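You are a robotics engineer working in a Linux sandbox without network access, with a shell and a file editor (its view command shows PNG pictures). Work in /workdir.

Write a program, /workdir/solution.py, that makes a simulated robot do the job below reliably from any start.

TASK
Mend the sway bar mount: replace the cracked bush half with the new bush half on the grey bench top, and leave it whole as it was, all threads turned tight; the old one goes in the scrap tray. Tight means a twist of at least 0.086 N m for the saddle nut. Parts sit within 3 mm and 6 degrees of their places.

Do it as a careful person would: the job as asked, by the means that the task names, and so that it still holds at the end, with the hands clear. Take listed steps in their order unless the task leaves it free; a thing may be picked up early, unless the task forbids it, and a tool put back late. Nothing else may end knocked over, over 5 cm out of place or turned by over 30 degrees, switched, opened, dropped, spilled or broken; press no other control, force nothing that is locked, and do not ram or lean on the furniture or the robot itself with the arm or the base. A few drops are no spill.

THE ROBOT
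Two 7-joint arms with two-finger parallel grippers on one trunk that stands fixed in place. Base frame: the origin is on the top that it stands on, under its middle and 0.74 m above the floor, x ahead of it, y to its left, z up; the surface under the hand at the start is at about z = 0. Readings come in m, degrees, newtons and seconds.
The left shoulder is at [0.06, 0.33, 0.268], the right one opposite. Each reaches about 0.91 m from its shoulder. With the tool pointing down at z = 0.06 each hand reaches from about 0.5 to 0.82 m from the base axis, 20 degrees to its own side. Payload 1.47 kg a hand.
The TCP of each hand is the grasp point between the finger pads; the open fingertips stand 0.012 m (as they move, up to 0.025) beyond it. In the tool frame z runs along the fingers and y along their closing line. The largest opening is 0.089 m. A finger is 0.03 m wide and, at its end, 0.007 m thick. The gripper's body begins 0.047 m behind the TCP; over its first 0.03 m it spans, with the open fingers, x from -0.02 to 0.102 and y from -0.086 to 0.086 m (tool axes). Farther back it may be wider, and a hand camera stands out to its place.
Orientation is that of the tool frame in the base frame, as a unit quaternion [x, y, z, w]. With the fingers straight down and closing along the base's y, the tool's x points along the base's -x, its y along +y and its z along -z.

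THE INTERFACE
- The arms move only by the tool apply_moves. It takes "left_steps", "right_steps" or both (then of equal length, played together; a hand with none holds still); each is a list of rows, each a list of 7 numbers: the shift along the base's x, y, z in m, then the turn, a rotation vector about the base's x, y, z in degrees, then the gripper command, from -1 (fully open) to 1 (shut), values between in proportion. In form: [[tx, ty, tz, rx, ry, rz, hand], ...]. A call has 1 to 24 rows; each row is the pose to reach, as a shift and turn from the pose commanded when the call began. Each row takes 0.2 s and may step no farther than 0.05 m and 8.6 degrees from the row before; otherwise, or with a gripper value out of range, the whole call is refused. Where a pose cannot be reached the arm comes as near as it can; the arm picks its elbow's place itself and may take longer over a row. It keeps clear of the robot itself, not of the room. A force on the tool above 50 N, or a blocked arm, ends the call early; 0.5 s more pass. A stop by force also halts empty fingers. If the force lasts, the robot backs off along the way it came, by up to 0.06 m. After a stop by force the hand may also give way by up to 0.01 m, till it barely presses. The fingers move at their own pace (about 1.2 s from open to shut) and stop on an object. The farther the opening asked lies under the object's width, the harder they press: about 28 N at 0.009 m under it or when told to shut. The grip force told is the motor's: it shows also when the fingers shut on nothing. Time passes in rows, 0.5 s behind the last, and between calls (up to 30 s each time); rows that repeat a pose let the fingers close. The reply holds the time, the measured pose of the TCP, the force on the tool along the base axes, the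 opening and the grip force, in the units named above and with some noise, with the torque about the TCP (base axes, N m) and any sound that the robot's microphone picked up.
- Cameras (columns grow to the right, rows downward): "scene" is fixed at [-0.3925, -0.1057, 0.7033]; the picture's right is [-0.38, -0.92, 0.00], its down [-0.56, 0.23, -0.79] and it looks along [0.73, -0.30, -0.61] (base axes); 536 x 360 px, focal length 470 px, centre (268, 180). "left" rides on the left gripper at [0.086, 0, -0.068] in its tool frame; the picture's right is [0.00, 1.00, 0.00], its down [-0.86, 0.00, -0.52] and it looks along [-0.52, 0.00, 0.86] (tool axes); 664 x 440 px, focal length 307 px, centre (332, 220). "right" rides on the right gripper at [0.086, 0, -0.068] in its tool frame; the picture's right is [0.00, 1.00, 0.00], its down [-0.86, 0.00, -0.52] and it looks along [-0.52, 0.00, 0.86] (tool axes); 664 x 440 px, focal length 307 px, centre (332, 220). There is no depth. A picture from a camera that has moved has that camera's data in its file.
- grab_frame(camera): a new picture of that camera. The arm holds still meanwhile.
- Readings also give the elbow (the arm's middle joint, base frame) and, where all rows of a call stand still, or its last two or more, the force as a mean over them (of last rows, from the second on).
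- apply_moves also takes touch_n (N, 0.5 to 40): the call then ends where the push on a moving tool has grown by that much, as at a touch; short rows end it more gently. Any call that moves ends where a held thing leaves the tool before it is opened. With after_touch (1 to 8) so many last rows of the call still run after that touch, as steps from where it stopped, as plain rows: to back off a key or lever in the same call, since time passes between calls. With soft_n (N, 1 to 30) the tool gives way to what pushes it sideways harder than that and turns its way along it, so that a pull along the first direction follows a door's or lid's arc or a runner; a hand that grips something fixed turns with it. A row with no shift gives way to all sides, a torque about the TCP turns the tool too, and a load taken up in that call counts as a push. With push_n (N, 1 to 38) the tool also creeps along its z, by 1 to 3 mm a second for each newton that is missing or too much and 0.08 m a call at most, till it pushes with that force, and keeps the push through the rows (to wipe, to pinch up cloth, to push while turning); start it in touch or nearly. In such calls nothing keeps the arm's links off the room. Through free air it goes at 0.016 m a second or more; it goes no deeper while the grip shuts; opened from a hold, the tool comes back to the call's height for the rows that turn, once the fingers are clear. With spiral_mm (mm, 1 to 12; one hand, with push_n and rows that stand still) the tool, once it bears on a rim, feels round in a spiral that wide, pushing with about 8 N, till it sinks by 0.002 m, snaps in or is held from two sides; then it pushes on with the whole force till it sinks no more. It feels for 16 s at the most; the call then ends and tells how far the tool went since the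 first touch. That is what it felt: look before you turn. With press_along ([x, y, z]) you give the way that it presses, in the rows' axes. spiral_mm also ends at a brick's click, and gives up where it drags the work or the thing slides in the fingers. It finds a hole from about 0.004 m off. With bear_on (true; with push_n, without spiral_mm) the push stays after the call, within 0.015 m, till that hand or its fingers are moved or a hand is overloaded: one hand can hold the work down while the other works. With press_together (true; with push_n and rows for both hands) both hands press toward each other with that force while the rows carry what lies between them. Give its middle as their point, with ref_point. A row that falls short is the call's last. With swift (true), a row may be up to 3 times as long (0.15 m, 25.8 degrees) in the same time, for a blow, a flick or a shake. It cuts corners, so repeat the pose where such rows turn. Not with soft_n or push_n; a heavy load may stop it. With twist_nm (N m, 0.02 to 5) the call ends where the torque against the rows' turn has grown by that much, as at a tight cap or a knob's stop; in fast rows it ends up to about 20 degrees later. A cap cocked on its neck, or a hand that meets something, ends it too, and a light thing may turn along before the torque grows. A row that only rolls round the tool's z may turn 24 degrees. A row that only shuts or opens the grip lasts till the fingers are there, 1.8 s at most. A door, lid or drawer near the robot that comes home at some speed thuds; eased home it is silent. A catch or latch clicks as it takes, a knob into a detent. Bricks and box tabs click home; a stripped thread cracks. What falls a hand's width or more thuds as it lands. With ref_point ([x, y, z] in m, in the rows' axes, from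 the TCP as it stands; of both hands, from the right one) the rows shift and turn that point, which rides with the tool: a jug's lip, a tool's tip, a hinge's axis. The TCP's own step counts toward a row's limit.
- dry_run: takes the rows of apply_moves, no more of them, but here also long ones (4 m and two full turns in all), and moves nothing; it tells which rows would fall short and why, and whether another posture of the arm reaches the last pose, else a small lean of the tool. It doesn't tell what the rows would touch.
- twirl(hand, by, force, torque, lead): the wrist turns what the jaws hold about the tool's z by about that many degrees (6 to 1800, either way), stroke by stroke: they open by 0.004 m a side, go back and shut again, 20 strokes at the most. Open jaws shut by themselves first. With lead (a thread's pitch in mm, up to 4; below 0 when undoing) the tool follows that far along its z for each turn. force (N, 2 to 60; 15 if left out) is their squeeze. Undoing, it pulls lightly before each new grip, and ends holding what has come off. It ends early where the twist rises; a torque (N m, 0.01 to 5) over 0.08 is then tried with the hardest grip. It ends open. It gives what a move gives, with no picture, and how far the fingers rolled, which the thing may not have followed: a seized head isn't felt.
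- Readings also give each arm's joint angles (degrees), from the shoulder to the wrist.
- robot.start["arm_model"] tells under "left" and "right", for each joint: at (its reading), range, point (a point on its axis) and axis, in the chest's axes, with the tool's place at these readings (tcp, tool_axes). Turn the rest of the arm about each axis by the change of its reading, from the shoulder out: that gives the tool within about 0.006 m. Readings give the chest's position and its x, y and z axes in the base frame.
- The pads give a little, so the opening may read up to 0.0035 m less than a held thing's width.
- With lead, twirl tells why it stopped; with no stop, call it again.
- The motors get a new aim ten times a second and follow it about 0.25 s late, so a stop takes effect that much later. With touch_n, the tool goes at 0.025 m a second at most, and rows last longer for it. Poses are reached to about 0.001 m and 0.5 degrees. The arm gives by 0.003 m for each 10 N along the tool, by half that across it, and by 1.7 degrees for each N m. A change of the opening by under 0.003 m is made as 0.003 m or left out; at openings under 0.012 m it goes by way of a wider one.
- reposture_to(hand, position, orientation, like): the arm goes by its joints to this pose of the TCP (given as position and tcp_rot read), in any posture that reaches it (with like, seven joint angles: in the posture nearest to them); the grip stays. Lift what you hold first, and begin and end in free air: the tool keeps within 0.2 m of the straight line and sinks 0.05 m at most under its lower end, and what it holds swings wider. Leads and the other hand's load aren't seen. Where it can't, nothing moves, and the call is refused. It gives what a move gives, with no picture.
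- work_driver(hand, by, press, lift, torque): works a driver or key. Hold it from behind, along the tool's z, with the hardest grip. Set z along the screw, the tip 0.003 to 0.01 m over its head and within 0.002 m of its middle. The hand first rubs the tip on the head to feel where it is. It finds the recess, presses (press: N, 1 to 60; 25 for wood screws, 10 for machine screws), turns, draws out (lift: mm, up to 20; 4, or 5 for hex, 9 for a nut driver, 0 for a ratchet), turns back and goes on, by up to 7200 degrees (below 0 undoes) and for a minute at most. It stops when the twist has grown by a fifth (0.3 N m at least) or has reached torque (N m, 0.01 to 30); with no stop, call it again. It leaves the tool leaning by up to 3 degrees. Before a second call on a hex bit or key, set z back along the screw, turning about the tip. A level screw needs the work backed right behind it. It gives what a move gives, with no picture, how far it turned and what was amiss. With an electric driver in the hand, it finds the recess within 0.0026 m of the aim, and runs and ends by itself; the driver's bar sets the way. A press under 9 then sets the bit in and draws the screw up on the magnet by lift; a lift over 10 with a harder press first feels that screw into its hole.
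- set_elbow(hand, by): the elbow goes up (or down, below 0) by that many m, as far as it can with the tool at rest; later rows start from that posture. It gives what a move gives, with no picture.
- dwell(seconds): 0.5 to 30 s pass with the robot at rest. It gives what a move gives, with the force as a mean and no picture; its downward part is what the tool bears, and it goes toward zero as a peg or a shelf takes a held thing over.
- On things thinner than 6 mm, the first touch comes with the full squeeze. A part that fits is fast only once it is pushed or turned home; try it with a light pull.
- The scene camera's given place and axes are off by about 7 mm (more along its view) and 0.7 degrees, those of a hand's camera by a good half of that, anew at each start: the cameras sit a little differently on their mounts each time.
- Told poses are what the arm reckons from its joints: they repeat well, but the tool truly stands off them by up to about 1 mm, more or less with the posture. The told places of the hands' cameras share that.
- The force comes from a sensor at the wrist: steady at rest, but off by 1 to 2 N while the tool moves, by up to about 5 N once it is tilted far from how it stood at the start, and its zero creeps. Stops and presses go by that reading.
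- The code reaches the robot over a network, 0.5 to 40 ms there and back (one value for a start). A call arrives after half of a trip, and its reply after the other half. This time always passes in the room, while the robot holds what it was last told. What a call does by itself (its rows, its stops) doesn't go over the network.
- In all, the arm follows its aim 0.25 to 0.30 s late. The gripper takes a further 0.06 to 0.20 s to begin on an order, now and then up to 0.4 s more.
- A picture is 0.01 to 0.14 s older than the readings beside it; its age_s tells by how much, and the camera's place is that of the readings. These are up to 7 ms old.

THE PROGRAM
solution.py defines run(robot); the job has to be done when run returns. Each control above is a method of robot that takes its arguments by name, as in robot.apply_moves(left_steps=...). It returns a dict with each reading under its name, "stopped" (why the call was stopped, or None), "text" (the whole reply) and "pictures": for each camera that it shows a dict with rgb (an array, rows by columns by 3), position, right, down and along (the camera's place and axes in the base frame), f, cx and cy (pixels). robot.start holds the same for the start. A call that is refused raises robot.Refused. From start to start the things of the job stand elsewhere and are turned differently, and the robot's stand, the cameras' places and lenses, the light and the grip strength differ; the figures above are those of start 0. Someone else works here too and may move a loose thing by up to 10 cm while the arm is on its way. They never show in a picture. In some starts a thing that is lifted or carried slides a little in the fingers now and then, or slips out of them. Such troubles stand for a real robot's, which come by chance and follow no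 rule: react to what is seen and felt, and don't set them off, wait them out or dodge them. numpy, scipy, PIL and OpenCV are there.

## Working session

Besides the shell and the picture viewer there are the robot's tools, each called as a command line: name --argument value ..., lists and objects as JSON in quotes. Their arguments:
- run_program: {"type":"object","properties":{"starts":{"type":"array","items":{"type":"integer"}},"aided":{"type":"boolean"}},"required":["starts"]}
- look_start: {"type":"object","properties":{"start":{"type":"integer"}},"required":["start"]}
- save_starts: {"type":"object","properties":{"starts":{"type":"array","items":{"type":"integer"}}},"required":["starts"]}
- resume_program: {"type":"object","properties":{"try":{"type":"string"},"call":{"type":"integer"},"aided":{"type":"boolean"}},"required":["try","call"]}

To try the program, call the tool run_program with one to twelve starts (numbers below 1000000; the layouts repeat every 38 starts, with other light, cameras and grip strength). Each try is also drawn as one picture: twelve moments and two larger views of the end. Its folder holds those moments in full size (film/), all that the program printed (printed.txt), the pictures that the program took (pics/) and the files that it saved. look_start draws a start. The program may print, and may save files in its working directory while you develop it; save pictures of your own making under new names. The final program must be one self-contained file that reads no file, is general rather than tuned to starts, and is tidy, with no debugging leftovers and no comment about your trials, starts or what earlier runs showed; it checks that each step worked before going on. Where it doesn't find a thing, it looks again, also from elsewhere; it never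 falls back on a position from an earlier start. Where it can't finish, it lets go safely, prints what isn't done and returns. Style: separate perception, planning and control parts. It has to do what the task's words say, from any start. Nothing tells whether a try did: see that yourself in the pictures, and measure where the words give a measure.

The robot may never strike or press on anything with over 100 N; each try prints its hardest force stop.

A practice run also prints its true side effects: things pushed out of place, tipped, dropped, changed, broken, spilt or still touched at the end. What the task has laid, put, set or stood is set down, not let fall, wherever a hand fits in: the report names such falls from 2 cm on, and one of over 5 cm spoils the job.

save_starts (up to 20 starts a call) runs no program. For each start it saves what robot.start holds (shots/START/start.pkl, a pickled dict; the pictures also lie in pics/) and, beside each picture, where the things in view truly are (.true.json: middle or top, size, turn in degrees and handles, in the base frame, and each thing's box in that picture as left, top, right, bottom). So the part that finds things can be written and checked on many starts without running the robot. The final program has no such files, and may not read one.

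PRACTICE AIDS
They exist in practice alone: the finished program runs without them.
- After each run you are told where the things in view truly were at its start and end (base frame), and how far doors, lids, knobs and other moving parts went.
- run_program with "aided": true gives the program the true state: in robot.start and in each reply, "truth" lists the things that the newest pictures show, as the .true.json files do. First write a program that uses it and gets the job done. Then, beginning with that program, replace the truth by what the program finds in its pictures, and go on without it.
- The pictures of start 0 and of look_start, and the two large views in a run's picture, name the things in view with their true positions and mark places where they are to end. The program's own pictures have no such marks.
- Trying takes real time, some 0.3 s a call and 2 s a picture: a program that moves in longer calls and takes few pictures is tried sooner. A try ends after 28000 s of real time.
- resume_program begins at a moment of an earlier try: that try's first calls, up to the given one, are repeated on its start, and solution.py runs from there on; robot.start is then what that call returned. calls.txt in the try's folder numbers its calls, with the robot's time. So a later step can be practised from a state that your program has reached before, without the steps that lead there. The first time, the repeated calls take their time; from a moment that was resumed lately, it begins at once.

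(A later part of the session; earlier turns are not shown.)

```bash
cd /workdir && cat src/f_plan.py src/ff_moves.py
```

```text
# ---------------------------------------------------------------------------- planning: paths

def tool_yaw(pose):
    """The yaw of a tool that points more or less down, taken from its closing line."""
    return bearing(pose[:3, 1]) + 90


def raised(pose, by):
    return pose_of(pose[:3, 3] + by * UP, pose[:3, :3])


def spun(pose, pivot, angle):
    """A pose turned about the plumb line through a point."""
    return pose_of(pivot, turned('z', angle)) @ pose_of(-pivot) @ pose


def sweep(pose, pivot, angle, step=24.0, rise=0.0):
    """The poses after this one on a screw about the plumb line through a point."""
    shares = np.linspace(0, 1, 1 + math.ceil(abs(angle) / step))[1:]
    return [raised(spun(pose, pivot, share * angle), share * rise) for share in shares]


def rolled(tool, angle):
    """A tool pose turned about the tool's own axis, anticlockwise as seen from above."""
    return tool @ pose_of((0, 0, 0), turned('z', -angle))


def rolling(tool, angle, step=24.0):
    return [rolled(tool, part) for part in np.linspace(0, angle, 1 + math.ceil(abs(angle) / step - 1e-6))[1:]]


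def between(first, second, share):
    return nudged(first, share * difference(first, second))


def filled(poses, step, angle):
    """The poses after the first, with as many in between as keep the steps this small."""
    rows = []
    for first, second in zip(poses, poses[1:]):
        change = difference(first, second)
        count = max(1, math.ceil(max(np.linalg.norm(change[:3]) / step, math.degrees(np.linalg.norm(change[3:])) / angle)))
        rows += [between(first, second, (k + 1) / count) for k in range(count)]
    return rows


def thinned(poses, most=24):
    """The few poses after the first that trace the same path."""
    poses = list(poses)
    while len(poses) > 2:
        points = np.array([pose[:3, 3] for pose in poses])
        frames = Rot.from_matrix(np.array([pose[:3, :3] for pose in poses]))
        chords = points[2:] - points[:-2]
        shares = ((points[1:-1] - points[:-2]) * chords).sum(1) / ((chords ** 2).sum(1) + 1e-12)
        bends = np.linalg.norm(points[:-2] + np.clip(shares, 0, 1)[:, None] * chords - points[1:-1], axis=1)
        turns = (frames[2:] * frames[:-2].inv()).magnitude()
        losses = bends + 0.002 * turns + (turns > 1.6)
        if len(poses) <= most + 1 and losses.min() > 0.002:
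            break
        del poses[1 + losses.argmin()]
    return poses[1:]


def hand_balls(opening):
    """Balls (x, y, z, radius) in the tool's frame that hold the fingers, the gripper, its camera and the wrist."""
    tip, side = tip_reach(opening) - 0.004, opening / 2 + 0.0055
    balls = [(x, way * side, tip, 0.005) for x in (-0.012, 0, 0.012) for way in (-1, 1)]
    balls += [(0, way * (side + 0.0095), tip - 0.03, 0.016) for way in (-1, 1)]
    balls += [(0, y, -0.066, 0.024) for y in (-0.064, -0.03, 0, 0.03, 0.064)]
    balls += [(0.085, y, z, 0.024) for y in (-0.025, 0.025) for z in (-0.068, -0.1)]
    balls += [(x, y, -0.26, 0.065) for x, y in circle(0.1, count=8)]
    return np.array(balls + [(0, 0, -0.12, 0.055), (0, 0, -0.19, 0.06)])


def shape_balls(shape, pose):
    points = placed(pose, np.vstack([shape.corners, shape.faces[::5, 0]]))
    return np.column_stack([points, np.zeros(len(points))])


def lifts_needed(poses, balls, bodies, margin):
    """How far each pose has to be raised for its balls to pass over the bench and the bodies' hulls by a margin."""
    points = np.array([placed(pose, balls[:, :3]) for pose in poses])
    lifts = (balls[:, 3] + margin - points[..., 2]).max(1)
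    for shape, pose in bodies:
        near = np.linalg.norm((points - pose[:3, 3])[..., :2], axis=2) < shape.radius + balls[:, 3] + 2 * margin
        normals = shape.planes[:, :3] @ pose[:3, :3].T
        room = (np.broadcast_to(balls[:, 3], near.shape)[near] + margin)[:, None] - shape.planes[:, 3] \
            - (points[near] - pose[:3, 3]) @ normals.T
        slopes = np.where(np.abs(normals[:, 2]) < 1e-4, 1e-4, normals[:, 2])
        top = np.where(slopes > 0, room / slopes, np.inf).min(1)
        bottom = np.where(slopes < 0, room / slopes, -np.inf).max(1)
        needs = np.full(near.shape, -np.inf)
        needs[near] = np.where(top > bottom, top, -np.inf)
        lifts = np.maximum(lifts, needs.max(1))
    return lifts


def ground_tracks(column, start, goal):
    """Ways over the bench from one point to another that keep off the arm's own column."""
    (near, first), (far, last) = [(np.linalg.norm((p - column)[:2]), bearing(p - column)) for p in (start, goal)]
    last = first + wrap(last - first)
    corners = [[]]
    if abs(last - first) > 10:
        corners += [[(radius, first), (radius, last)] for radius in (min(near, far), max(near, far), 0.19, 0.3)]
    for via in corners:
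        stops = np.array([(near, first), *via, (far, last)])
        track = [stops[0]]
        for a, b in zip(stops, stops[1:]):
            length = math.hypot(b[0] - a[0], math.radians(b[1] - a[1]) * max(a[0], b[0]))
            track += list(np.linspace(a, b, 1 + math.ceil(length / 0.012))[1:])
        yield np.array(track)


def level_route(arm, start, wound, goal, track):
    """Poses along a track that roll the hand the way that unwinds it."""
    roll = arm.mirror * (arm.strain(goal) - wound)
    count = max(len(track), 2 + int(abs(roll) / 8))
    shares = np.linspace(0, 1, count)
    radii, bearings = (np.interp(shares, np.linspace(0, 1, len(track)), track[:, k]) for k in (0, 1))
    leans = [pose_of((0, 0, pose[2, 3]), pointing_down(tool_yaw(pose)).T @ pose[:3, :3]) for pose in (start, goal)]
    route = []
    for share, radius, azimuth in zip(shares, radii, bearings):
        lean = between(*leans, share)
        yaw = tool_yaw(start) + azimuth - bearings[0] + share * roll
        route.append(pose_of(arm.column + radius * heading(azimuth) + lean[:3, 3], pointing_down(yaw) @ lean[:3, :3]))
    return route


def routes(arm, start, wound, goal, needs, posts=(), berth=0.0):
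    """Paths from one tool pose to above another, the best first.

    Needs tells how far poses have to be raised. The paths keep a berth from the posts, or what their ends have.
    """
    found = []
    for track in ground_tracks(arm.column, start[:3, 3], goal[:3, 3]):
        route = level_route(arm, start, wound, goal, track)
        gaps = [np.linalg.norm([pose[:2, 3] - post[:2] for pose in route], axis=1) for post in posts]
        if all(gap.min() > min(berth, gap[0], gap[-1]) - 0.003 for gap in gaps):
            lifts = ndimage.maximum_filter1d(np.maximum(needs(route), 0), 3)
            found.append((lifts.max() + 0.002 * len(track), [raised(pose, lift) for pose, lift in zip(route, lifts)]))
    return [route for _, route in sorted(found, key=lambda entry: entry[0])]
# ---------------------------------------------------------------------------- planning: moves

LONG_STROKE, SHORT_STROKE = 120, 60  # degrees that a nut is turned in one grip
GRASP_LEANS = (0, -30, 30, 50)  # degrees about the closing line, above zero as the camera rises
LAYING_LEANS = (-30, 55)
TOPPLE = 22  # degrees through which a part is sure to fall the rest of the way


class Hold(NamedTuple):
    name: str
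    grip: Grip
    pose: np.ndarray  # the part's pose in the tool's frame
    squash: float = 1.0  # the share of its width that is left

    @property
    def gape(self):
        """The opening that frees the part."""
        return min(FULL_OPENING, self.grip.width + 0.015)

    def tool_for(self, pose):
        return pose @ np.linalg.inv(self.pose)


class Planner:
    """Chooses grips, places and paths that are clear of the scene and that the arm can follow."""

    def __init__(self, arm, scene):
        self.arm, self.scene = arm, scene
        self.stroke = LONG_STROKE

    def effort(self, tool):
        wrist = placed(tool, (0, 0, -0.2)) - self.arm.column
        closeness = max(0.155 - np.linalg.norm(wrist[:2]), 0)
        return (self.arm.strain(tool) / 90) ** 2 + (180 - tilt_of(tool)) / 45 + 100 * closeness

    def crowding(self, tool, hold, play=0.0, bare=False):
        """How far the hand would have to be raised there, give or take some play, to be clear of all but its part."""
        pieces = [] if bare else [(piece, pose) for shape, pose in self.scene.bodies(hold.name) for piece in shape.pieces]
        balls = np.vstack([hand_balls(width) for width in (hold.gape, hold.grip.width, hold.grip.width * hold.squash)])
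        tools = [pose_of(play * heading(yaw)) @ tool for yaw in range(0, 360, 90 if play else 360)]
        return lifts_needed(tools, balls, pieces, 0.0005).max()

    def grasps(self, name):
        """The clear ways to grip a part where it is, as (cost, tool pose, hold)."""
        kind, pose, found = KINDS[name], self.scene.poses[name], []
        seated = self.scene.is_in_mount(name)
        squash = 1.0 if seated else kind.squash
        for rank, grip in enumerate(kind.grips):
            closing, centre = pose[:3, :3] @ grip.axis, placed(pose, kind.shape.middle + grip.rise * Z)
            if abs(closing[2]) > (0.25 if grip.rise else 0.72) or not grip.tilts[0] <= tilt_of(pose) <= grip.tilts[1]:
                continue
            down = unit(closing * closing[2] - UP)
            for side, lean in itertools.product((closing, -closing), (0,) if grip is BY_THE_RIMS else GRASP_LEANS):
                frame = np.column_stack([np.cross(side, down), side, down]) @ turned('y', lean)
                for aside in (0,) if grip is BY_THE_RIMS or self.scene.is_on_stud(name) else (0, -0.004, 0.004, -0.009, 0.009):
                    tool = pose_of(centre + frame @ (aside, 0, grip.depth - tip_reach(grip.width)), frame)
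                    lift = max(0, self.crowding(tool, Hold(name, grip, None, squash)))
                    if lift < max(0.001, 0.7 * grip.depth):
                        tool = raised(tool, lift)
                        cost = self.effort(tool) + 100 * (lift + abs(aside)) + rank * (kind is not NUT)
                        cost += bool(seated or grip.lean) * abs(abs(lean) - grip.lean) / 6
                        found.append((cost, tool, Hold(name, grip, np.linalg.inv(tool) @ pose, squash)))
                        break
        return sorted(found, key=lambda entry: entry[0])

    def on_seat(self, hold):
        """The tool poses that seat a held part, as (cost, pose). An old part goes back as it was."""
        kind, found = KINDS[hold.name], []
        if hold.squash < 1 and (hold.grip is ALONG_BORE or abs(hold.pose[:3, 3] @ hold.pose[:3, 1]) > 0.004):
            return []  # a squeezed half goes in only if it is held between its flanges
        for rank, twin in enumerate(kind.twins):
            tool = hold.tool_for(self.scene.seat(hold.name) @ pose_of((0, 0, 0), twin))
            upright = tool[2, 2] < -math.cos(math.radians(12 if kind is NUT else 35))
            if upright and self.crowding(tool, hold) < (0.016 if hold.grip is BY_THE_RIMS else 0.002):
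                if kind is NUT:
                    found.append((self.effort(tool) + self.effort(spun(tool, tool[:3, 3], -self.stroke)), tool))
                else:
                    found.append((self.effort(tool) + 2 * (rank > 0 and hold.name in FITTED), tool))
        return sorted(found, key=lambda entry: entry[0])

    def lying_frames(self, hold):
        """Tool frames in which a held part is let go on a level surface, as (cost, frame).

        An upset part is turned toward its right side as far as the hand can lean.
        """
        kind, options = KINDS[hold.name], []
        for rest, twin in itertools.product(kind.rests, kind.twins):
            frame = rest @ twin @ hold.pose[:3, :3].T
            lean = math.degrees(math.atan2(frame[2, 0], -frame[2, 2]))
            short = np.clip(lean, *LAYING_LEANS) - lean
            if abs(frame[2, 1]) < 0.35 and abs(short) < TOPPLE:
                upright = (rest @ twin)[2] @ SEATS[hold.name][2, :3]
                upset = 1 - (abs(upright) if hold.name == 'cracked half' else upright)
                cost = 6 * upset + 2 * (1 + frame[2, 2]) + abs(frame[2, 1]) + abs(short) / 20
                options.append((cost, frame @ turned('y', short)))
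        if not options:
            return []
        cost, frame = min(options, key=lambda entry: entry[0])
        return [(cost, turned('z', yaw) @ frame) for yaw in range(0, 360, 20)]

    def in_tray(self, hold):
        floor = self.scene.poses['tray'][:3, 3] + TRAY_FLOOR * UP
        tools = [hold.tool_for(KINDS[hold.name].shape.resting(floor, frame @ hold.pose[:3, :3]))
                 for _, frame in self.lying_frames(hold)]
        return sorted([(self.effort(tool), tool) for tool in tools], key=lambda entry: entry[0])[:8:2]

    def awkwardness(self, spots):
        """The cost of bench spots that are near a post or the leaflet, or at the end of the arm's range."""
        offsets = spots - self.arm.column
        radii, azimuths = np.linalg.norm(offsets, axis=1), np.degrees(np.arctan2(offsets[:, 1], offsets[:, 0]))
        shortfalls = [0.23 - radii, radii - 0.44, 0.22 - np.linalg.norm(spots[:, None] - self.scene.posts, axis=2).min(1)]
        if 'leaflet' in self.scene.poses:
            local = placed(np.linalg.inv(self.scene.poses['leaflet']), spots)[:, :2]
            shortfalls.append(0.12 - np.linalg.norm(np.maximum(np.abs(local) - (0.21, 0.07), 0), axis=1))
        overturn = np.maximum(np.abs(self.arm.shoulder_turn(azimuths)) - 140, 0)
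        return 25 * np.maximum(shortfalls, 0).sum(0) + 0.01 * overturn ** 2

    def next_grasp(self, name, pose):
        """Roughly the hand's pose for the next grip of a lying part, and the turn after which that is as good again.

        A part on its side has to be taken from where its top points to, or it cannot be set upright.
        """
        kind = KINDS[name]
        top, middle = pose[:3, :3] @ SEATS[name][2, :3], placed(pose, kind.shape.middle)
        if abs(top[2]) < 0.7:
            frame = pointing_down(bearing(-top)) @ turned('y', max(GRASP_LEANS))
            return pose_of(middle - 0.018 * frame[:, 2], frame), 360
        return pose_of(middle + 0.04 * UP, pointing_down(bearing(pose[:3, :3] @ kind.grips[0].axis) + 90)), 180

    def on_bench(self, hold):
        """Tool poses that lay a held part on a free spot, where its next grip is easy, as (cost, pose)."""
        kind, room = KINDS[hold.name], BenchRoom(self.scene, hold.name)
        shifts = lattice((0.42, 0.42, 0), 0.015)
        spots = shifts + at_height(self.scene.middle(hold.name), 0)
        awkward = 8 * np.linalg.norm(shifts, axis=1) + self.awkwardness(spots)
        usable = (room.at(spots) > 0.027) & (awkward < 12)
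        spots, awkward = spots[usable], awkward[usable]
        azimuths = np.array([bearing(spot - self.arm.column) for spot in spots])
        options = []
        for cost, frame in self.lying_frames(hold):
            pose = kind.shape.resting(np.zeros(3), frame @ hold.pose[:3, :3])
            free = room.at(spots[:, None] + shape_balls(kind.shape, pose)[:, :3]).min(1)
            upset = pose[2, :3] @ SEATS[hold.name][2, :3] < 0.7
            grasp, period = self.next_grasp(hold.name, pose)
            strains = self.arm.strain_of(tool_yaw(frame), azimuths), wrap(self.arm.strain_of(tool_yaw(grasp), azimuths), period)
            costs = cost + awkward + (np.hypot(*strains) / 90) ** 2 + 30 * np.maximum((0.1 if upset else 0.04) - free, 0)
            if upset:
                costs += self.awkwardness(spots + at_height(placed(grasp, (0, 0, -0.15)), 0))
            tools = [hold.tool_for(pose)] + [grasp] * bool(upset)
            tools = [raised(tool, max(self.crowding(tool, hold, bare=True) - 0.0005, 0)) for tool in tools]
            options += [(costs[k], pose_of(spots[k]), tools) for k in np.flatnonzero(free > 0.027)]
        found = []
        for cost, spot, tools in sorted(options, key=lambda entry: entry[0])[:1500]:
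            if all(np.linalg.norm((spot @ tools[0] - other)[:3, 3]) > 0.05 for _, other in found) \
                    and all(self.crowding(spot @ tool, hold, 0.006) < 0.001 for tool in tools):
                found.append((cost, spot @ tools[0]))
                if len(found) == 5:
                    break
        return found

    def free_routes(self, goal):
        """Paths of the empty hand to above a pose."""
        balls, bodies = hand_balls(self.arm.asked), self.scene.bodies()

        def needs(poses):
            return np.maximum(lifts_needed(poses, balls, bodies, 0.022), lifts_needed(poses, balls, [], 0.06))
        return routes(self.arm, self.arm.aim, self.arm.wound, goal, needs)

    def laden_routes(self, start, wound, goal, hold):
        """Paths to above a pose on which a held part just clears what it passes."""
        shape, bodies = KINDS[hold.name].shape, self.scene.bodies(hold.name)
        load, hand = shape_balls(shape, hold.pose), hand_balls(hold.grip.width)

        def needs(poses):
            return np.maximum(lifts_needed(poses, load, bodies, 0.01), lifts_needed(poses, hand, bodies, 0.01))
        return routes(self.arm, start, wound, goal, needs, self.scene.posts, POST_RADIUS + shape.radius + 0.01)

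    def route_to(self, goal, beyond=()):
        """A path of the empty hand to above a pose, from which it can go on through further poses."""
        return next((route for route in self.free_routes(goal) if self.arm.can_follow(route + list(beyond))), None)

    def delivery(self, hold, places, start, wound, before=()):
        """The first of the places that a held part can be brought to, and the path to above it."""
        for _, place in places[:5]:
            beyond = [place] + sweep(place, place[:3, 3], -self.stroke) * self.is_on_stud(hold, place)
            for route in self.laden_routes(start, wound, place, hold)[:2]:
                if self.arm.can_follow(list(before) + route + beyond):
                    return place, route
        return None

    def is_on_stud(self, hold, tool):
        return hold.name in NUTS and bool((tool @ hold.pose)[2, 3] > 0.04)

    def transfer(self, name, places_for):
        """A grasp from which a part can be brought to one of its places: the tool pose, the hold and the path there."""
        options = []
        for cost, tool, hold in self.grasps(name):
            places = places_for(hold)
            if places:
                options.append((cost + places[0][0], tool, hold, places))
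        for _, tool, hold, places in sorted(options, key=lambda entry: entry[0])[:14]:
            route = self.route_to(tool, [tool])
            if route and self.delivery(hold, places, tool, self.arm.strain(tool), route + [tool]):
                return tool, hold, route
        return None

    def wrenching(self, name, turn):
        """An upright grasp of a part in the mount from which it can be turned so far."""
        options = [(self.effort(tool) + self.effort(spun(tool, tool[:3, 3], turn)), tool, hold)
                   for _, tool, hold in self.grasps(name) if tool[2, 2] < -0.99]
        for _, tool, hold in sorted(options, key=lambda entry: entry[0]):
            route = self.route_to(tool, [tool] + sweep(tool, tool[:3, 3], turn))
            if route:
                return tool, hold, route
        return None


class BenchRoom:
    """How far points of the bench are from the things on it and from the rim of where it is known to be."""
    CELL = 0.004

    def __init__(self, scene, but):
        self.back = np.linalg.inv(scene.poses['stand'])
        prints = [placed(self.back @ pose, shape.corners)[:, :2] for shape, pose in scene.clutter(but)]
        known = np.vstack(prints + [[(-0.54, 0), (0.54, 0)]])
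        self.low = known.min(0) + 0.04
        size = (known.max(0) - 0.02 - self.low) / self.CELL
        free = np.zeros(size[::-1].astype(int), np.uint8)
        free[1:-1, 1:-1] = 1
        for corners in prints:
            cv2.fillConvexPoly(free, cv2.convexHull(np.round((corners - self.low) / self.CELL).astype(np.int32)), 0)
        self.gaps = cv2.distanceTransform(free, cv2.DIST_L2, 5) * self.CELL

    def at(self, points):
        cells = np.round((placed(self.back, points)[..., :2] - self.low) / self.CELL).astype(int)
        cells = np.clip(cells, 0, np.array(self.gaps.shape[::-1]) - 1)
        return self.gaps[cells[..., 1], cells[..., 0]]
```

```bash
cd /workdir && cat src/g_arm.py src/h_hand.py
```

```text
# ---------------------------------------------------------------------------- control: one arm

class Posture(NamedTuple):
    joints: list  # the joints' angles for a hand straight ahead
    yaw: float    # the hand's easiest yaw off its bearing
    roll: float   # the last joint's angle at that yaw


POSTURES = {
    'plain': Posture([0, -25, 0, 100, 0, 80, 0], 0, 0),
    'elbow right': Posture([93, -35, -68, 128, 145, -71, -116], -60, -70),
    'elbow left': Posture([-93, -35, 68, 128, -145, -71, 116], 60, 70),
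}


class Arm:
    """Moves one arm through tool poses and keeps its readings."""

    def __init__(self, robot, side):
        self.robot, self.side = robot, side
        self.mirror = 1 if side == 'right' else -1
        self.reply = robot.start
        shoulder = np.add(robot.start['arm_model'][side]['point'][0], robot.start['chest position'])
        self.column = at_height(shoulder, 0)
        self.posture = 'plain'
        self.aim = self.pose
        self.asked = FULL_OPENING
        self.camera_mounts = []

    def reading(self, name):
        return self.reply[f'{self.side}_{name}']

    @property
    def pose(self):
        return pose_of(self.reading('position'), Rot.from_quat(self.reading('tcp_rot')).as_matrix())

    @property
    def force(self):
        return np.array(self.reply.get(f'{self.side}_mean force', self.reading('force')))

    @property
    def twist(self):
        return self.reading('wrist_torque')[2]

    @property
    def opening(self):
        return self.reading('opening')

    @property
    def wound(self):
        """How far the hand is rolled from its easiest yaw, unwrapped by the last joint."""
        guess = POSTURES[self.posture].roll - self.reading('joint angles')[6]
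        return guess + wrap(self.strain(self.aim) - guess)

    def strain_of(self, yaw, azimuth):
        """How far a yaw of the hand is from the easiest one at an azimuth, counted as for the right arm."""
        return wrap(self.mirror * (yaw - azimuth) - POSTURES[self.posture].yaw)

    def strain(self, pose):
        return self.strain_of(tool_yaw(pose), bearing(pose[:3, 3] - self.column))

    def shoulder_turn(self, azimuth):
        return POSTURES[self.posture].joints[0] + self.mirror * azimuth

    def postures_for(self, points):
        """The postures, the likeliest first, for work at these points. Close in, the elbow has to be aside."""
        offset = min((at_height(point - self.column, 0) for point in points), key=np.linalg.norm)
        aside = ['elbow right', 'elbow left'][::-1 if self.mirror * bearing(offset) > 65 else 1]
        return [aside[0], 'plain', aside[1]] if np.linalg.norm(offset) < 0.3 else ['plain'] + aside

    def rows(self, poses, openings=None):
        rows, last = [], np.zeros(3)
        for pose, opening in zip(poses, openings or [self.asked] * len(poses)):
            turn = turn_between(self.aim, pose)
            last = min(turn, turn - 360 * unit(turn), key=lambda way: np.linalg.norm(way - last))
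            grip = np.clip(1 - 2 * opening / FULL_OPENING, -1, 1)
            rows.append([float(value) for value in (*(pose[:3, 3] - self.aim[:3, 3]), *last, grip)])
        return rows

    def can_follow(self, poses):
        try:
            reply = self.robot.dry_run(**{f'{self.side}_steps': self.rows(thinned([self.aim] + list(poses)))})
        except self.robot.Refused:
            return False
        return 'fall short' not in reply['text']

    def play(self, poses, openings=None, **options):
        """One call, one row for each pose. Tells how it ended."""
        self.reply = self.robot.apply_moves(**{f'{self.side}_steps': self.rows(poses, openings)}, **options)
        self.asked = openings[-1] if openings else self.asked
        stopped = self.reply['stopped']
        if stopped:
            signs = {'left the tool': 'lost', 'as much as was asked': 'touch', 'torque grew': 'twist'}
            outcome = next((word for sign, word in signs.items() if sign in stopped), 'blocked')
        else:
            outcome = 'short' if any('out of reach' in key for key in self.reply) else 'done'
        self.aim = poses[-1] if outcome == 'done' else self.pose
        return outcome

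    def follow(self, poses, step=0.03, **options):
        """Goes through these poses in rows of this length at most."""
        rows = filled([self.aim] + list(poses), step, 8.0)
        for first in range(0, len(rows), 20):
            outcome = self.play(rows[first:first + 20], **options)
            if outcome != 'done':
                return outcome
        return 'done'

    def open_to(self, opening):
        return self.play([self.aim], [opening])

    def change_posture(self, posture, point):
        """Goes to a point in a posture, with the hand at its easiest yaw, if there is a way."""
        azimuth = bearing(point - self.column)
        like = np.add(POSTURES[posture].joints, [self.mirror * azimuth, 0, 0, 0, 0, 0, 0])
        frame = Rot.from_matrix(pointing_down(azimuth + self.mirror * POSTURES[posture].yaw))
        with suppress(self.robot.Refused):
            self.reply = self.robot.reposture_to(hand=self.side, position=point.tolist(),
                                                 orientation=frame.as_quat().tolist(), like=like.tolist())
            self.aim = self.pose
            joints = self.reading('joint angles')
            self.posture = 'plain' if joints[5] > 0 else 'elbow right' if joints[1] * joints[2] > 0 else 'elbow left'

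    def picture(self, camera_error=None, shot=None):
        """A picture of the hand's camera, with the tool's pose at that moment."""
        shot = shot or self.robot.grab_frame(camera=self.side)['pictures'][self.side]
        picture = Picture(shot, camera_error)
        self.camera_mounts.append(np.linalg.inv(picture.told) @ self.pose)
        first = self.camera_mounts[0]
        picture.tool = picture.told @ nudged(first, np.mean([difference(first, m) for m in self.camera_mounts], 0))
        picture.blockers = [(finger_shape(self.opening), picture.tool)]
        return picture
# ---------------------------------------------------------------------------- control: handling parts

HARDEST_PULL = 38.0  # N
SEARCH_VIEWS = [  # the hand's height and strain, and how far around to look
    (0.2, 0, 0.13), (0.2, 70, 0.13), (0.2, -70, 0.16), (0.27, 0, 0.22), (0.34, 50, 0.35), (0.34, -50, 0.45)]


class Hand:
    """The working arm's skills: looking, taking, carrying and setting down."""

    def __init__(self, arm, scene):
        self.arm, self.scene = arm, scene
        self.planner = Planner(arm, scene)
        self.hold = self.first_hold = None
        self.missing = None
        self.gape = FULL_OPENING

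    def look(self):
        return self.arm.picture(self.scene.camera_error)

    def expect(self, outcome, *wanted):
        if outcome == 'lost' and self.hold and not self.fits(self.hold):
            self.scene.poses[self.hold.name] = self.arm.pose @ self.hold.pose
            self.missing, self.hold = self.hold.name, None
            raise Mishap(f'the {self.missing} left the fingers')
        if outcome not in (wanted or ['done']):
            raise Mishap(f'a move ended as {outcome}')
        return outcome

    def travel(self, route, step=0.045):
        self.expect(self.arm.follow(thinned([self.arm.aim] + route), step))

    def go_to(self, goal):
        """Brings the empty hand to a pose, or as far above it as the things there ask for."""
        self.arm.asked = FULL_OPENING
        route = self.planner.route_to(goal)
        if route:
            self.travel(route)
        return bool(route)

    def view_over(self, point, z, strain=0.0, lean=0.0):
        yaw = bearing(point - self.arm.column) + self.arm.mirror * (POSTURES[self.arm.posture].yaw + strain)
        return pose_of(at_height(point, z), pointing_down(yaw) @ turned('y', lean))

    def take_posture(self, posture):
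        """Changes the arm's posture high up and to the side, where nothing is in the way."""
        point = at_height(self.arm.column + 0.32 * heading(-30 * self.arm.mirror), 0.38)
        if self.arm.posture != posture and self.go_to(self.view_over(point, 0.38)):
            for stage in (posture, 'plain', posture):
                if self.arm.posture != posture:
                    self.arm.change_posture(stage, point)
                    note('posture', stage, self.arm.posture, self.arm.reading('joint angles'))

    def withdraw(self):
        self.travel(self.planner.free_routes(self.arm.aim)[0][:1], 0.015)

    def locate(self, name):
        """Sees where a thing is: from here if it can, else from above and from farther off."""
        picture = self.look()
        if not self.scene.check(name, [picture]):
            self.search(name, [picture])

    def search(self, name, pictures=()):
        centre = self.scene.middle(name)
        for z, strain, extent in SEARCH_VIEWS:
            if self.go_to(self.view_over(centre, z, strain)):
                pictures = [*pictures[-2:], self.look()]
                if len(pictures) > 1 and self.scene.search(name, pictures, extent):
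                    return
        raise Trouble(f'the {name} is nowhere to be seen')

    def two_views(self, point):
        """Pictures of a place from two sides."""
        self.arm.asked = FULL_OPENING
        first = float(np.clip(self.arm.wound, -65, 65))
        pictures = []
        for strain in (first, first - math.copysign(75, first)):
            if self.go_to(self.view_over(point, 0.12, strain)):
                pictures.append(self.look())
        return pictures

    def measure(self, name):
        """Sees just how a thing sits in the mount."""
        pictures = self.two_views(self.scene.middle(name))
        if len(pictures) < 2 or not self.scene.measure(name, pictures):
            self.locate(name)

    def reach_for(self, name, choose):
        """Grips a part, seen afresh from above, as a planning function chooses. Tells whether there is a way."""
        for _ in range(4):
            self.arm.asked = FULL_OPENING
            plan = choose()
            if not plan:
                return False
            _, hold, route = plan
            self.travel(route)
            before = self.scene.poses[name]
            self.locate(name)
            shift, turn = misfit(KINDS[name], self.scene.poses[name], before)
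            if shift < 0.005 and turn < 6 and np.linalg.norm(difference(self.arm.aim, route[-1])) < 0.01:
                self.close_on(hold.tool_for(nearest_twin(KINDS[name], self.scene.poses[name], before)), hold)
                return True
        raise Mishap(f'the {name} is never where it was')

    def close_on(self, tool, hold):
        upward = unit(UP - tool[:3, 1] * tool[2, 1])
        above = pose_of(tool[:3, 3] + upward * (self.arm.aim[2, 3] - tool[2, 3]), tool[:3, :3])
        self.arm.asked = self.gape = hold.gape
        self.expect(self.arm.play(filled([self.arm.aim, above], 0.02, 8.0) + [above] * 4))
        self.expect(self.arm.follow([tool], 0.004, touch_n=6), 'done', 'touch')
        if self.arm.aim[2, 3] - tool[2, 3] > 0.003:
            raise Mishap(f'the fingers met something on their way to the {hold.name}')
        self.arm.open_to(0)
        note('grip', hold.name, self.arm.opening, self.arm.reading('finger_force'), self.arm.force, self.arm.wound, 1000 * difference(tool, self.arm.pose)[:3])
        if not self.fits(hold):
            raise Mishap(f'the fingers did not close on the {hold.name} as they should')
        part = tool @ hold.pose
        part[:3, 3] += tool[:3, 1] * (tool[:3, 1] @ (self.arm.pose - tool)[:3, 3])
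        self.hold = self.first_hold = hold._replace(
            pose=np.linalg.inv(pose_of(self.arm.pose[:3, 3], tool[:3, :3])) @ part,
            squash=KINDS[hold.name].squash if self.arm.opening < 0.85 * hold.grip.width else 1.0)

    def fits(self, hold):
        """Whether the fingers stand as they should on this part."""
        return hold.grip.width * KINDS[hold.name].squash - 0.004 < self.arm.opening < 1.12 * hold.grip.width

    def held_shape(self):
        shape, grip = KINDS[self.hold.name].shape, self.hold.grip
        if self.hold.squash == 1:
            return shape
        return shape.squashed(grip.axis, min(self.arm.opening / grip.width, self.hold.squash + 0.03))

    def has_slid(self, picture):
        """Whether the part shows deeper or shallower in the fingers than it was gripped."""
        slack = np.array([0.01, 0.001, 0.01, 0.03, 0.2, 0.03])
        seen = refine(self.held_shape(), picture.tool @ self.hold.pose, [picture], [], slack, picture.tool[:3, :3], 4.0)
        slide = (np.linalg.inv(picture.tool) @ seen.pose - self.first_hold.pose)[2, 3]
        note('slide', 1000 * slide)
        return abs(slide) > 0.0016

    def see_hold(self):
        """Sees how the part lies in the fingers. Gives the picture."""
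        if not self.fits(self.hold):
            self.expect('lost')
        hold, picture = self.hold, self.look()
        seen = find_held(self.held_shape(), picture.tool @ hold.pose, picture, self.scene.bodies(hold.name))
        note('held', hold.name, seen, self.arm.opening, 1000 * difference(hold.pose, np.linalg.inv(picture.tool) @ seen.pose))
        if seen.score > SURE - 0.1:
            self.hold = hold._replace(pose=np.linalg.inv(picture.tool) @ seen.pose)
        self.scene.poses[hold.name] = picture.tool @ self.hold.pose
        return picture

    def carry(self, places_for):
        """Carries the held part to above one of its places. Gives the part's pose there, or None if there is no way."""
        plan = self.planner.delivery(self.hold, places_for(self.hold), self.arm.aim, self.arm.wound)
        if not plan:
            return None
        place, route = plan
        self.lift_to(route[0])
        self.travel(route, 0.02)
        return place @ self.hold.pose

    def lift_to(self, tool):
        """Raises the held part. One that does not come is left where it is."""
        start = self.arm.aim
        if self.expect(self.arm.follow([tool], 0.005, touch_n=HARDEST_PULL), 'done', 'touch', 'blocked') != 'done':
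            name = self.hold.name
            self.arm.follow([start], 0.004, touch_n=HARDEST_PULL)
            self.let_go(self.scene.poses[name])
            raise Mishap(f'the {name} is stuck')

    def feel_down(self, tool, beyond, touch=4.0):
        """Lowers the hand onto a pose, and a little beyond, till it touches. Gives how far above the pose it is."""
        above = raised(tool, max(self.arm.aim[2, 3] - tool[2, 3], 0))
        if np.linalg.norm(difference(self.arm.aim, above) * [1, 1, 1, 0.05, 0.05, 0.05]) > 3e-4:
            self.expect(self.arm.play(filled([self.arm.aim, above], 0.01, 4.0) + [above]))
        outcome = self.expect(self.arm.follow([raised(tool, -beyond)], 0.002, touch_n=touch), 'done', 'touch')
        note('down', outcome, 1000 * difference(tool, self.arm.pose)[:3], self.arm.force)
        return self.arm.pose[2, 3] - tool[2, 3]

    def lower(self, goal, early=0.002):
        """Lowers the held part toward a pose till it bears on something. Gives how far above that pose it is.

        A touch that comes earlier than expected may be a false one, and is tried once more.
        """
        tool = self.hold.tool_for(goal)
        gap = self.feel_down(tool, 0.012)
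        if gap > early:
            gap = self.feel_down(tool, 0.012, 6.0)
        if gap < -0.011:
            raise Mishap(f'the {self.hold.name} meets nothing')
        return gap

    def let_go(self, pose):
        """Opens the fingers on a part that rests at about this pose, and gets clear."""
        self.scene.poses[self.hold.name] = pose
        self.hold = None
        self.arm.open_to(self.gape)
        self.withdraw()

    def set_aside(self):
        """Lays the held part on a free spot of the bench."""
        goal = self.carry(self.planner.on_bench)
        if goal is None:
            raise Trouble(f'there is no place to lay the {self.hold.name}')
        name = self.hold.name
        self.see_hold()
        if self.lower(goal) > 0.008:
            raise Mishap('something lies on that spot')
        self.let_go(goal)
        if max(goal[2, :3] @ (rest @ twin)[2] for rest in KINDS[name].rests for twin in KINDS[name].twins) > 0.999:
            self.locate(name)
        else:
            self.search(name)

    def take(self, name, places_for):
        """Takes a part so that it can go to one of its places, if need be by way of the bench or another posture."""
        for rank in (None, 0, 0, 0, 1, 0, 0, 2, 0, 0):
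            if self.hold:
                return
            if rank is not None:
                self.take_posture(self.arm.postures_for([self.scene.middle(name), self.scene.middle('stand')])[rank])
            if self.reach_for(name, lambda: self.planner.transfer(name, places_for)):
                return
            if rank is not None and self.reach_for(name, lambda: self.planner.transfer(name, self.planner.on_bench)):
                self.set_aside()
        before = self.scene.middle(name)
        self.search(name)
        if np.linalg.norm(self.scene.middle(name) - before) > 0.01:
            raise Mishap(f'the {name} is not where it was')
        raise Trouble(f'the {name} is out of reach')

    def bring(self, name, places_for):
        """Brings a part to above one of its places. Gives its pose there."""
        self.take(name, places_for)
        goal = self.carry(places_for)
        if goal is None:
            self.set_aside()
            raise Mishap(f'the {name} needs another grip')
        return goal

    def bring_to_seat(self, name):
        """Brings a part to above its seat. Gives its seated pose in the mount's frame."""
        goal = self.bring(name, self.planner.on_seat)
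        return nearest_twin(KINDS[name], SEATS[name], np.linalg.inv(self.scene.poses['stand']) @ goal)

    def aim_at_seat(self, fit):
        """Where the held part has to go to take a pose in the mount, as a fresh picture of both gives it.

        A half that has slid in its shallow grip cannot be aimed well enough, and is laid down for a new grip.
        """
        name, picture = self.hold.name, self.see_hold()
        if self.hold.grip is BY_THE_RIMS and self.has_slid(picture):
            self.set_aside()
            raise Mishap(f'the {name} has slid in the fingers')
        self.scene.realign([picture], name)
        self.scene.poses[name] = picture.tool @ self.hold.pose
        return self.scene.poses['stand'] @ fit

    def recover(self):
        """After a mishap: gets clear, keeps what is still held, and looks for what has fallen."""
        if self.hold and self.fits(self.hold):
            start = self.arm.aim
            self.lift_to(self.planner.laden_routes(start, self.arm.wound, start, self.hold)[0][0])
        else:
            self.hold = None
            self.arm.open_to(max(self.gape, self.arm.asked))
            self.withdraw()
            name, self.missing = self.missing, None
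            if name:
                self.search(name)

    def stand_down(self):
        """Lays down what is held, on a free spot or else on what is under it, and gets clear."""
        failures = Mishap, Trouble, self.arm.robot.Refused
        with suppress(*failures):
            if self.hold:
                self.set_aside()
        with suppress(*failures):
            if self.hold:
                self.arm.follow([pose_of(at_height(self.arm.aim[:3, 3], 0.025), self.arm.aim[:3, :3])], 0.003, touch_n=4)
            self.hold = None
            self.recover()
```

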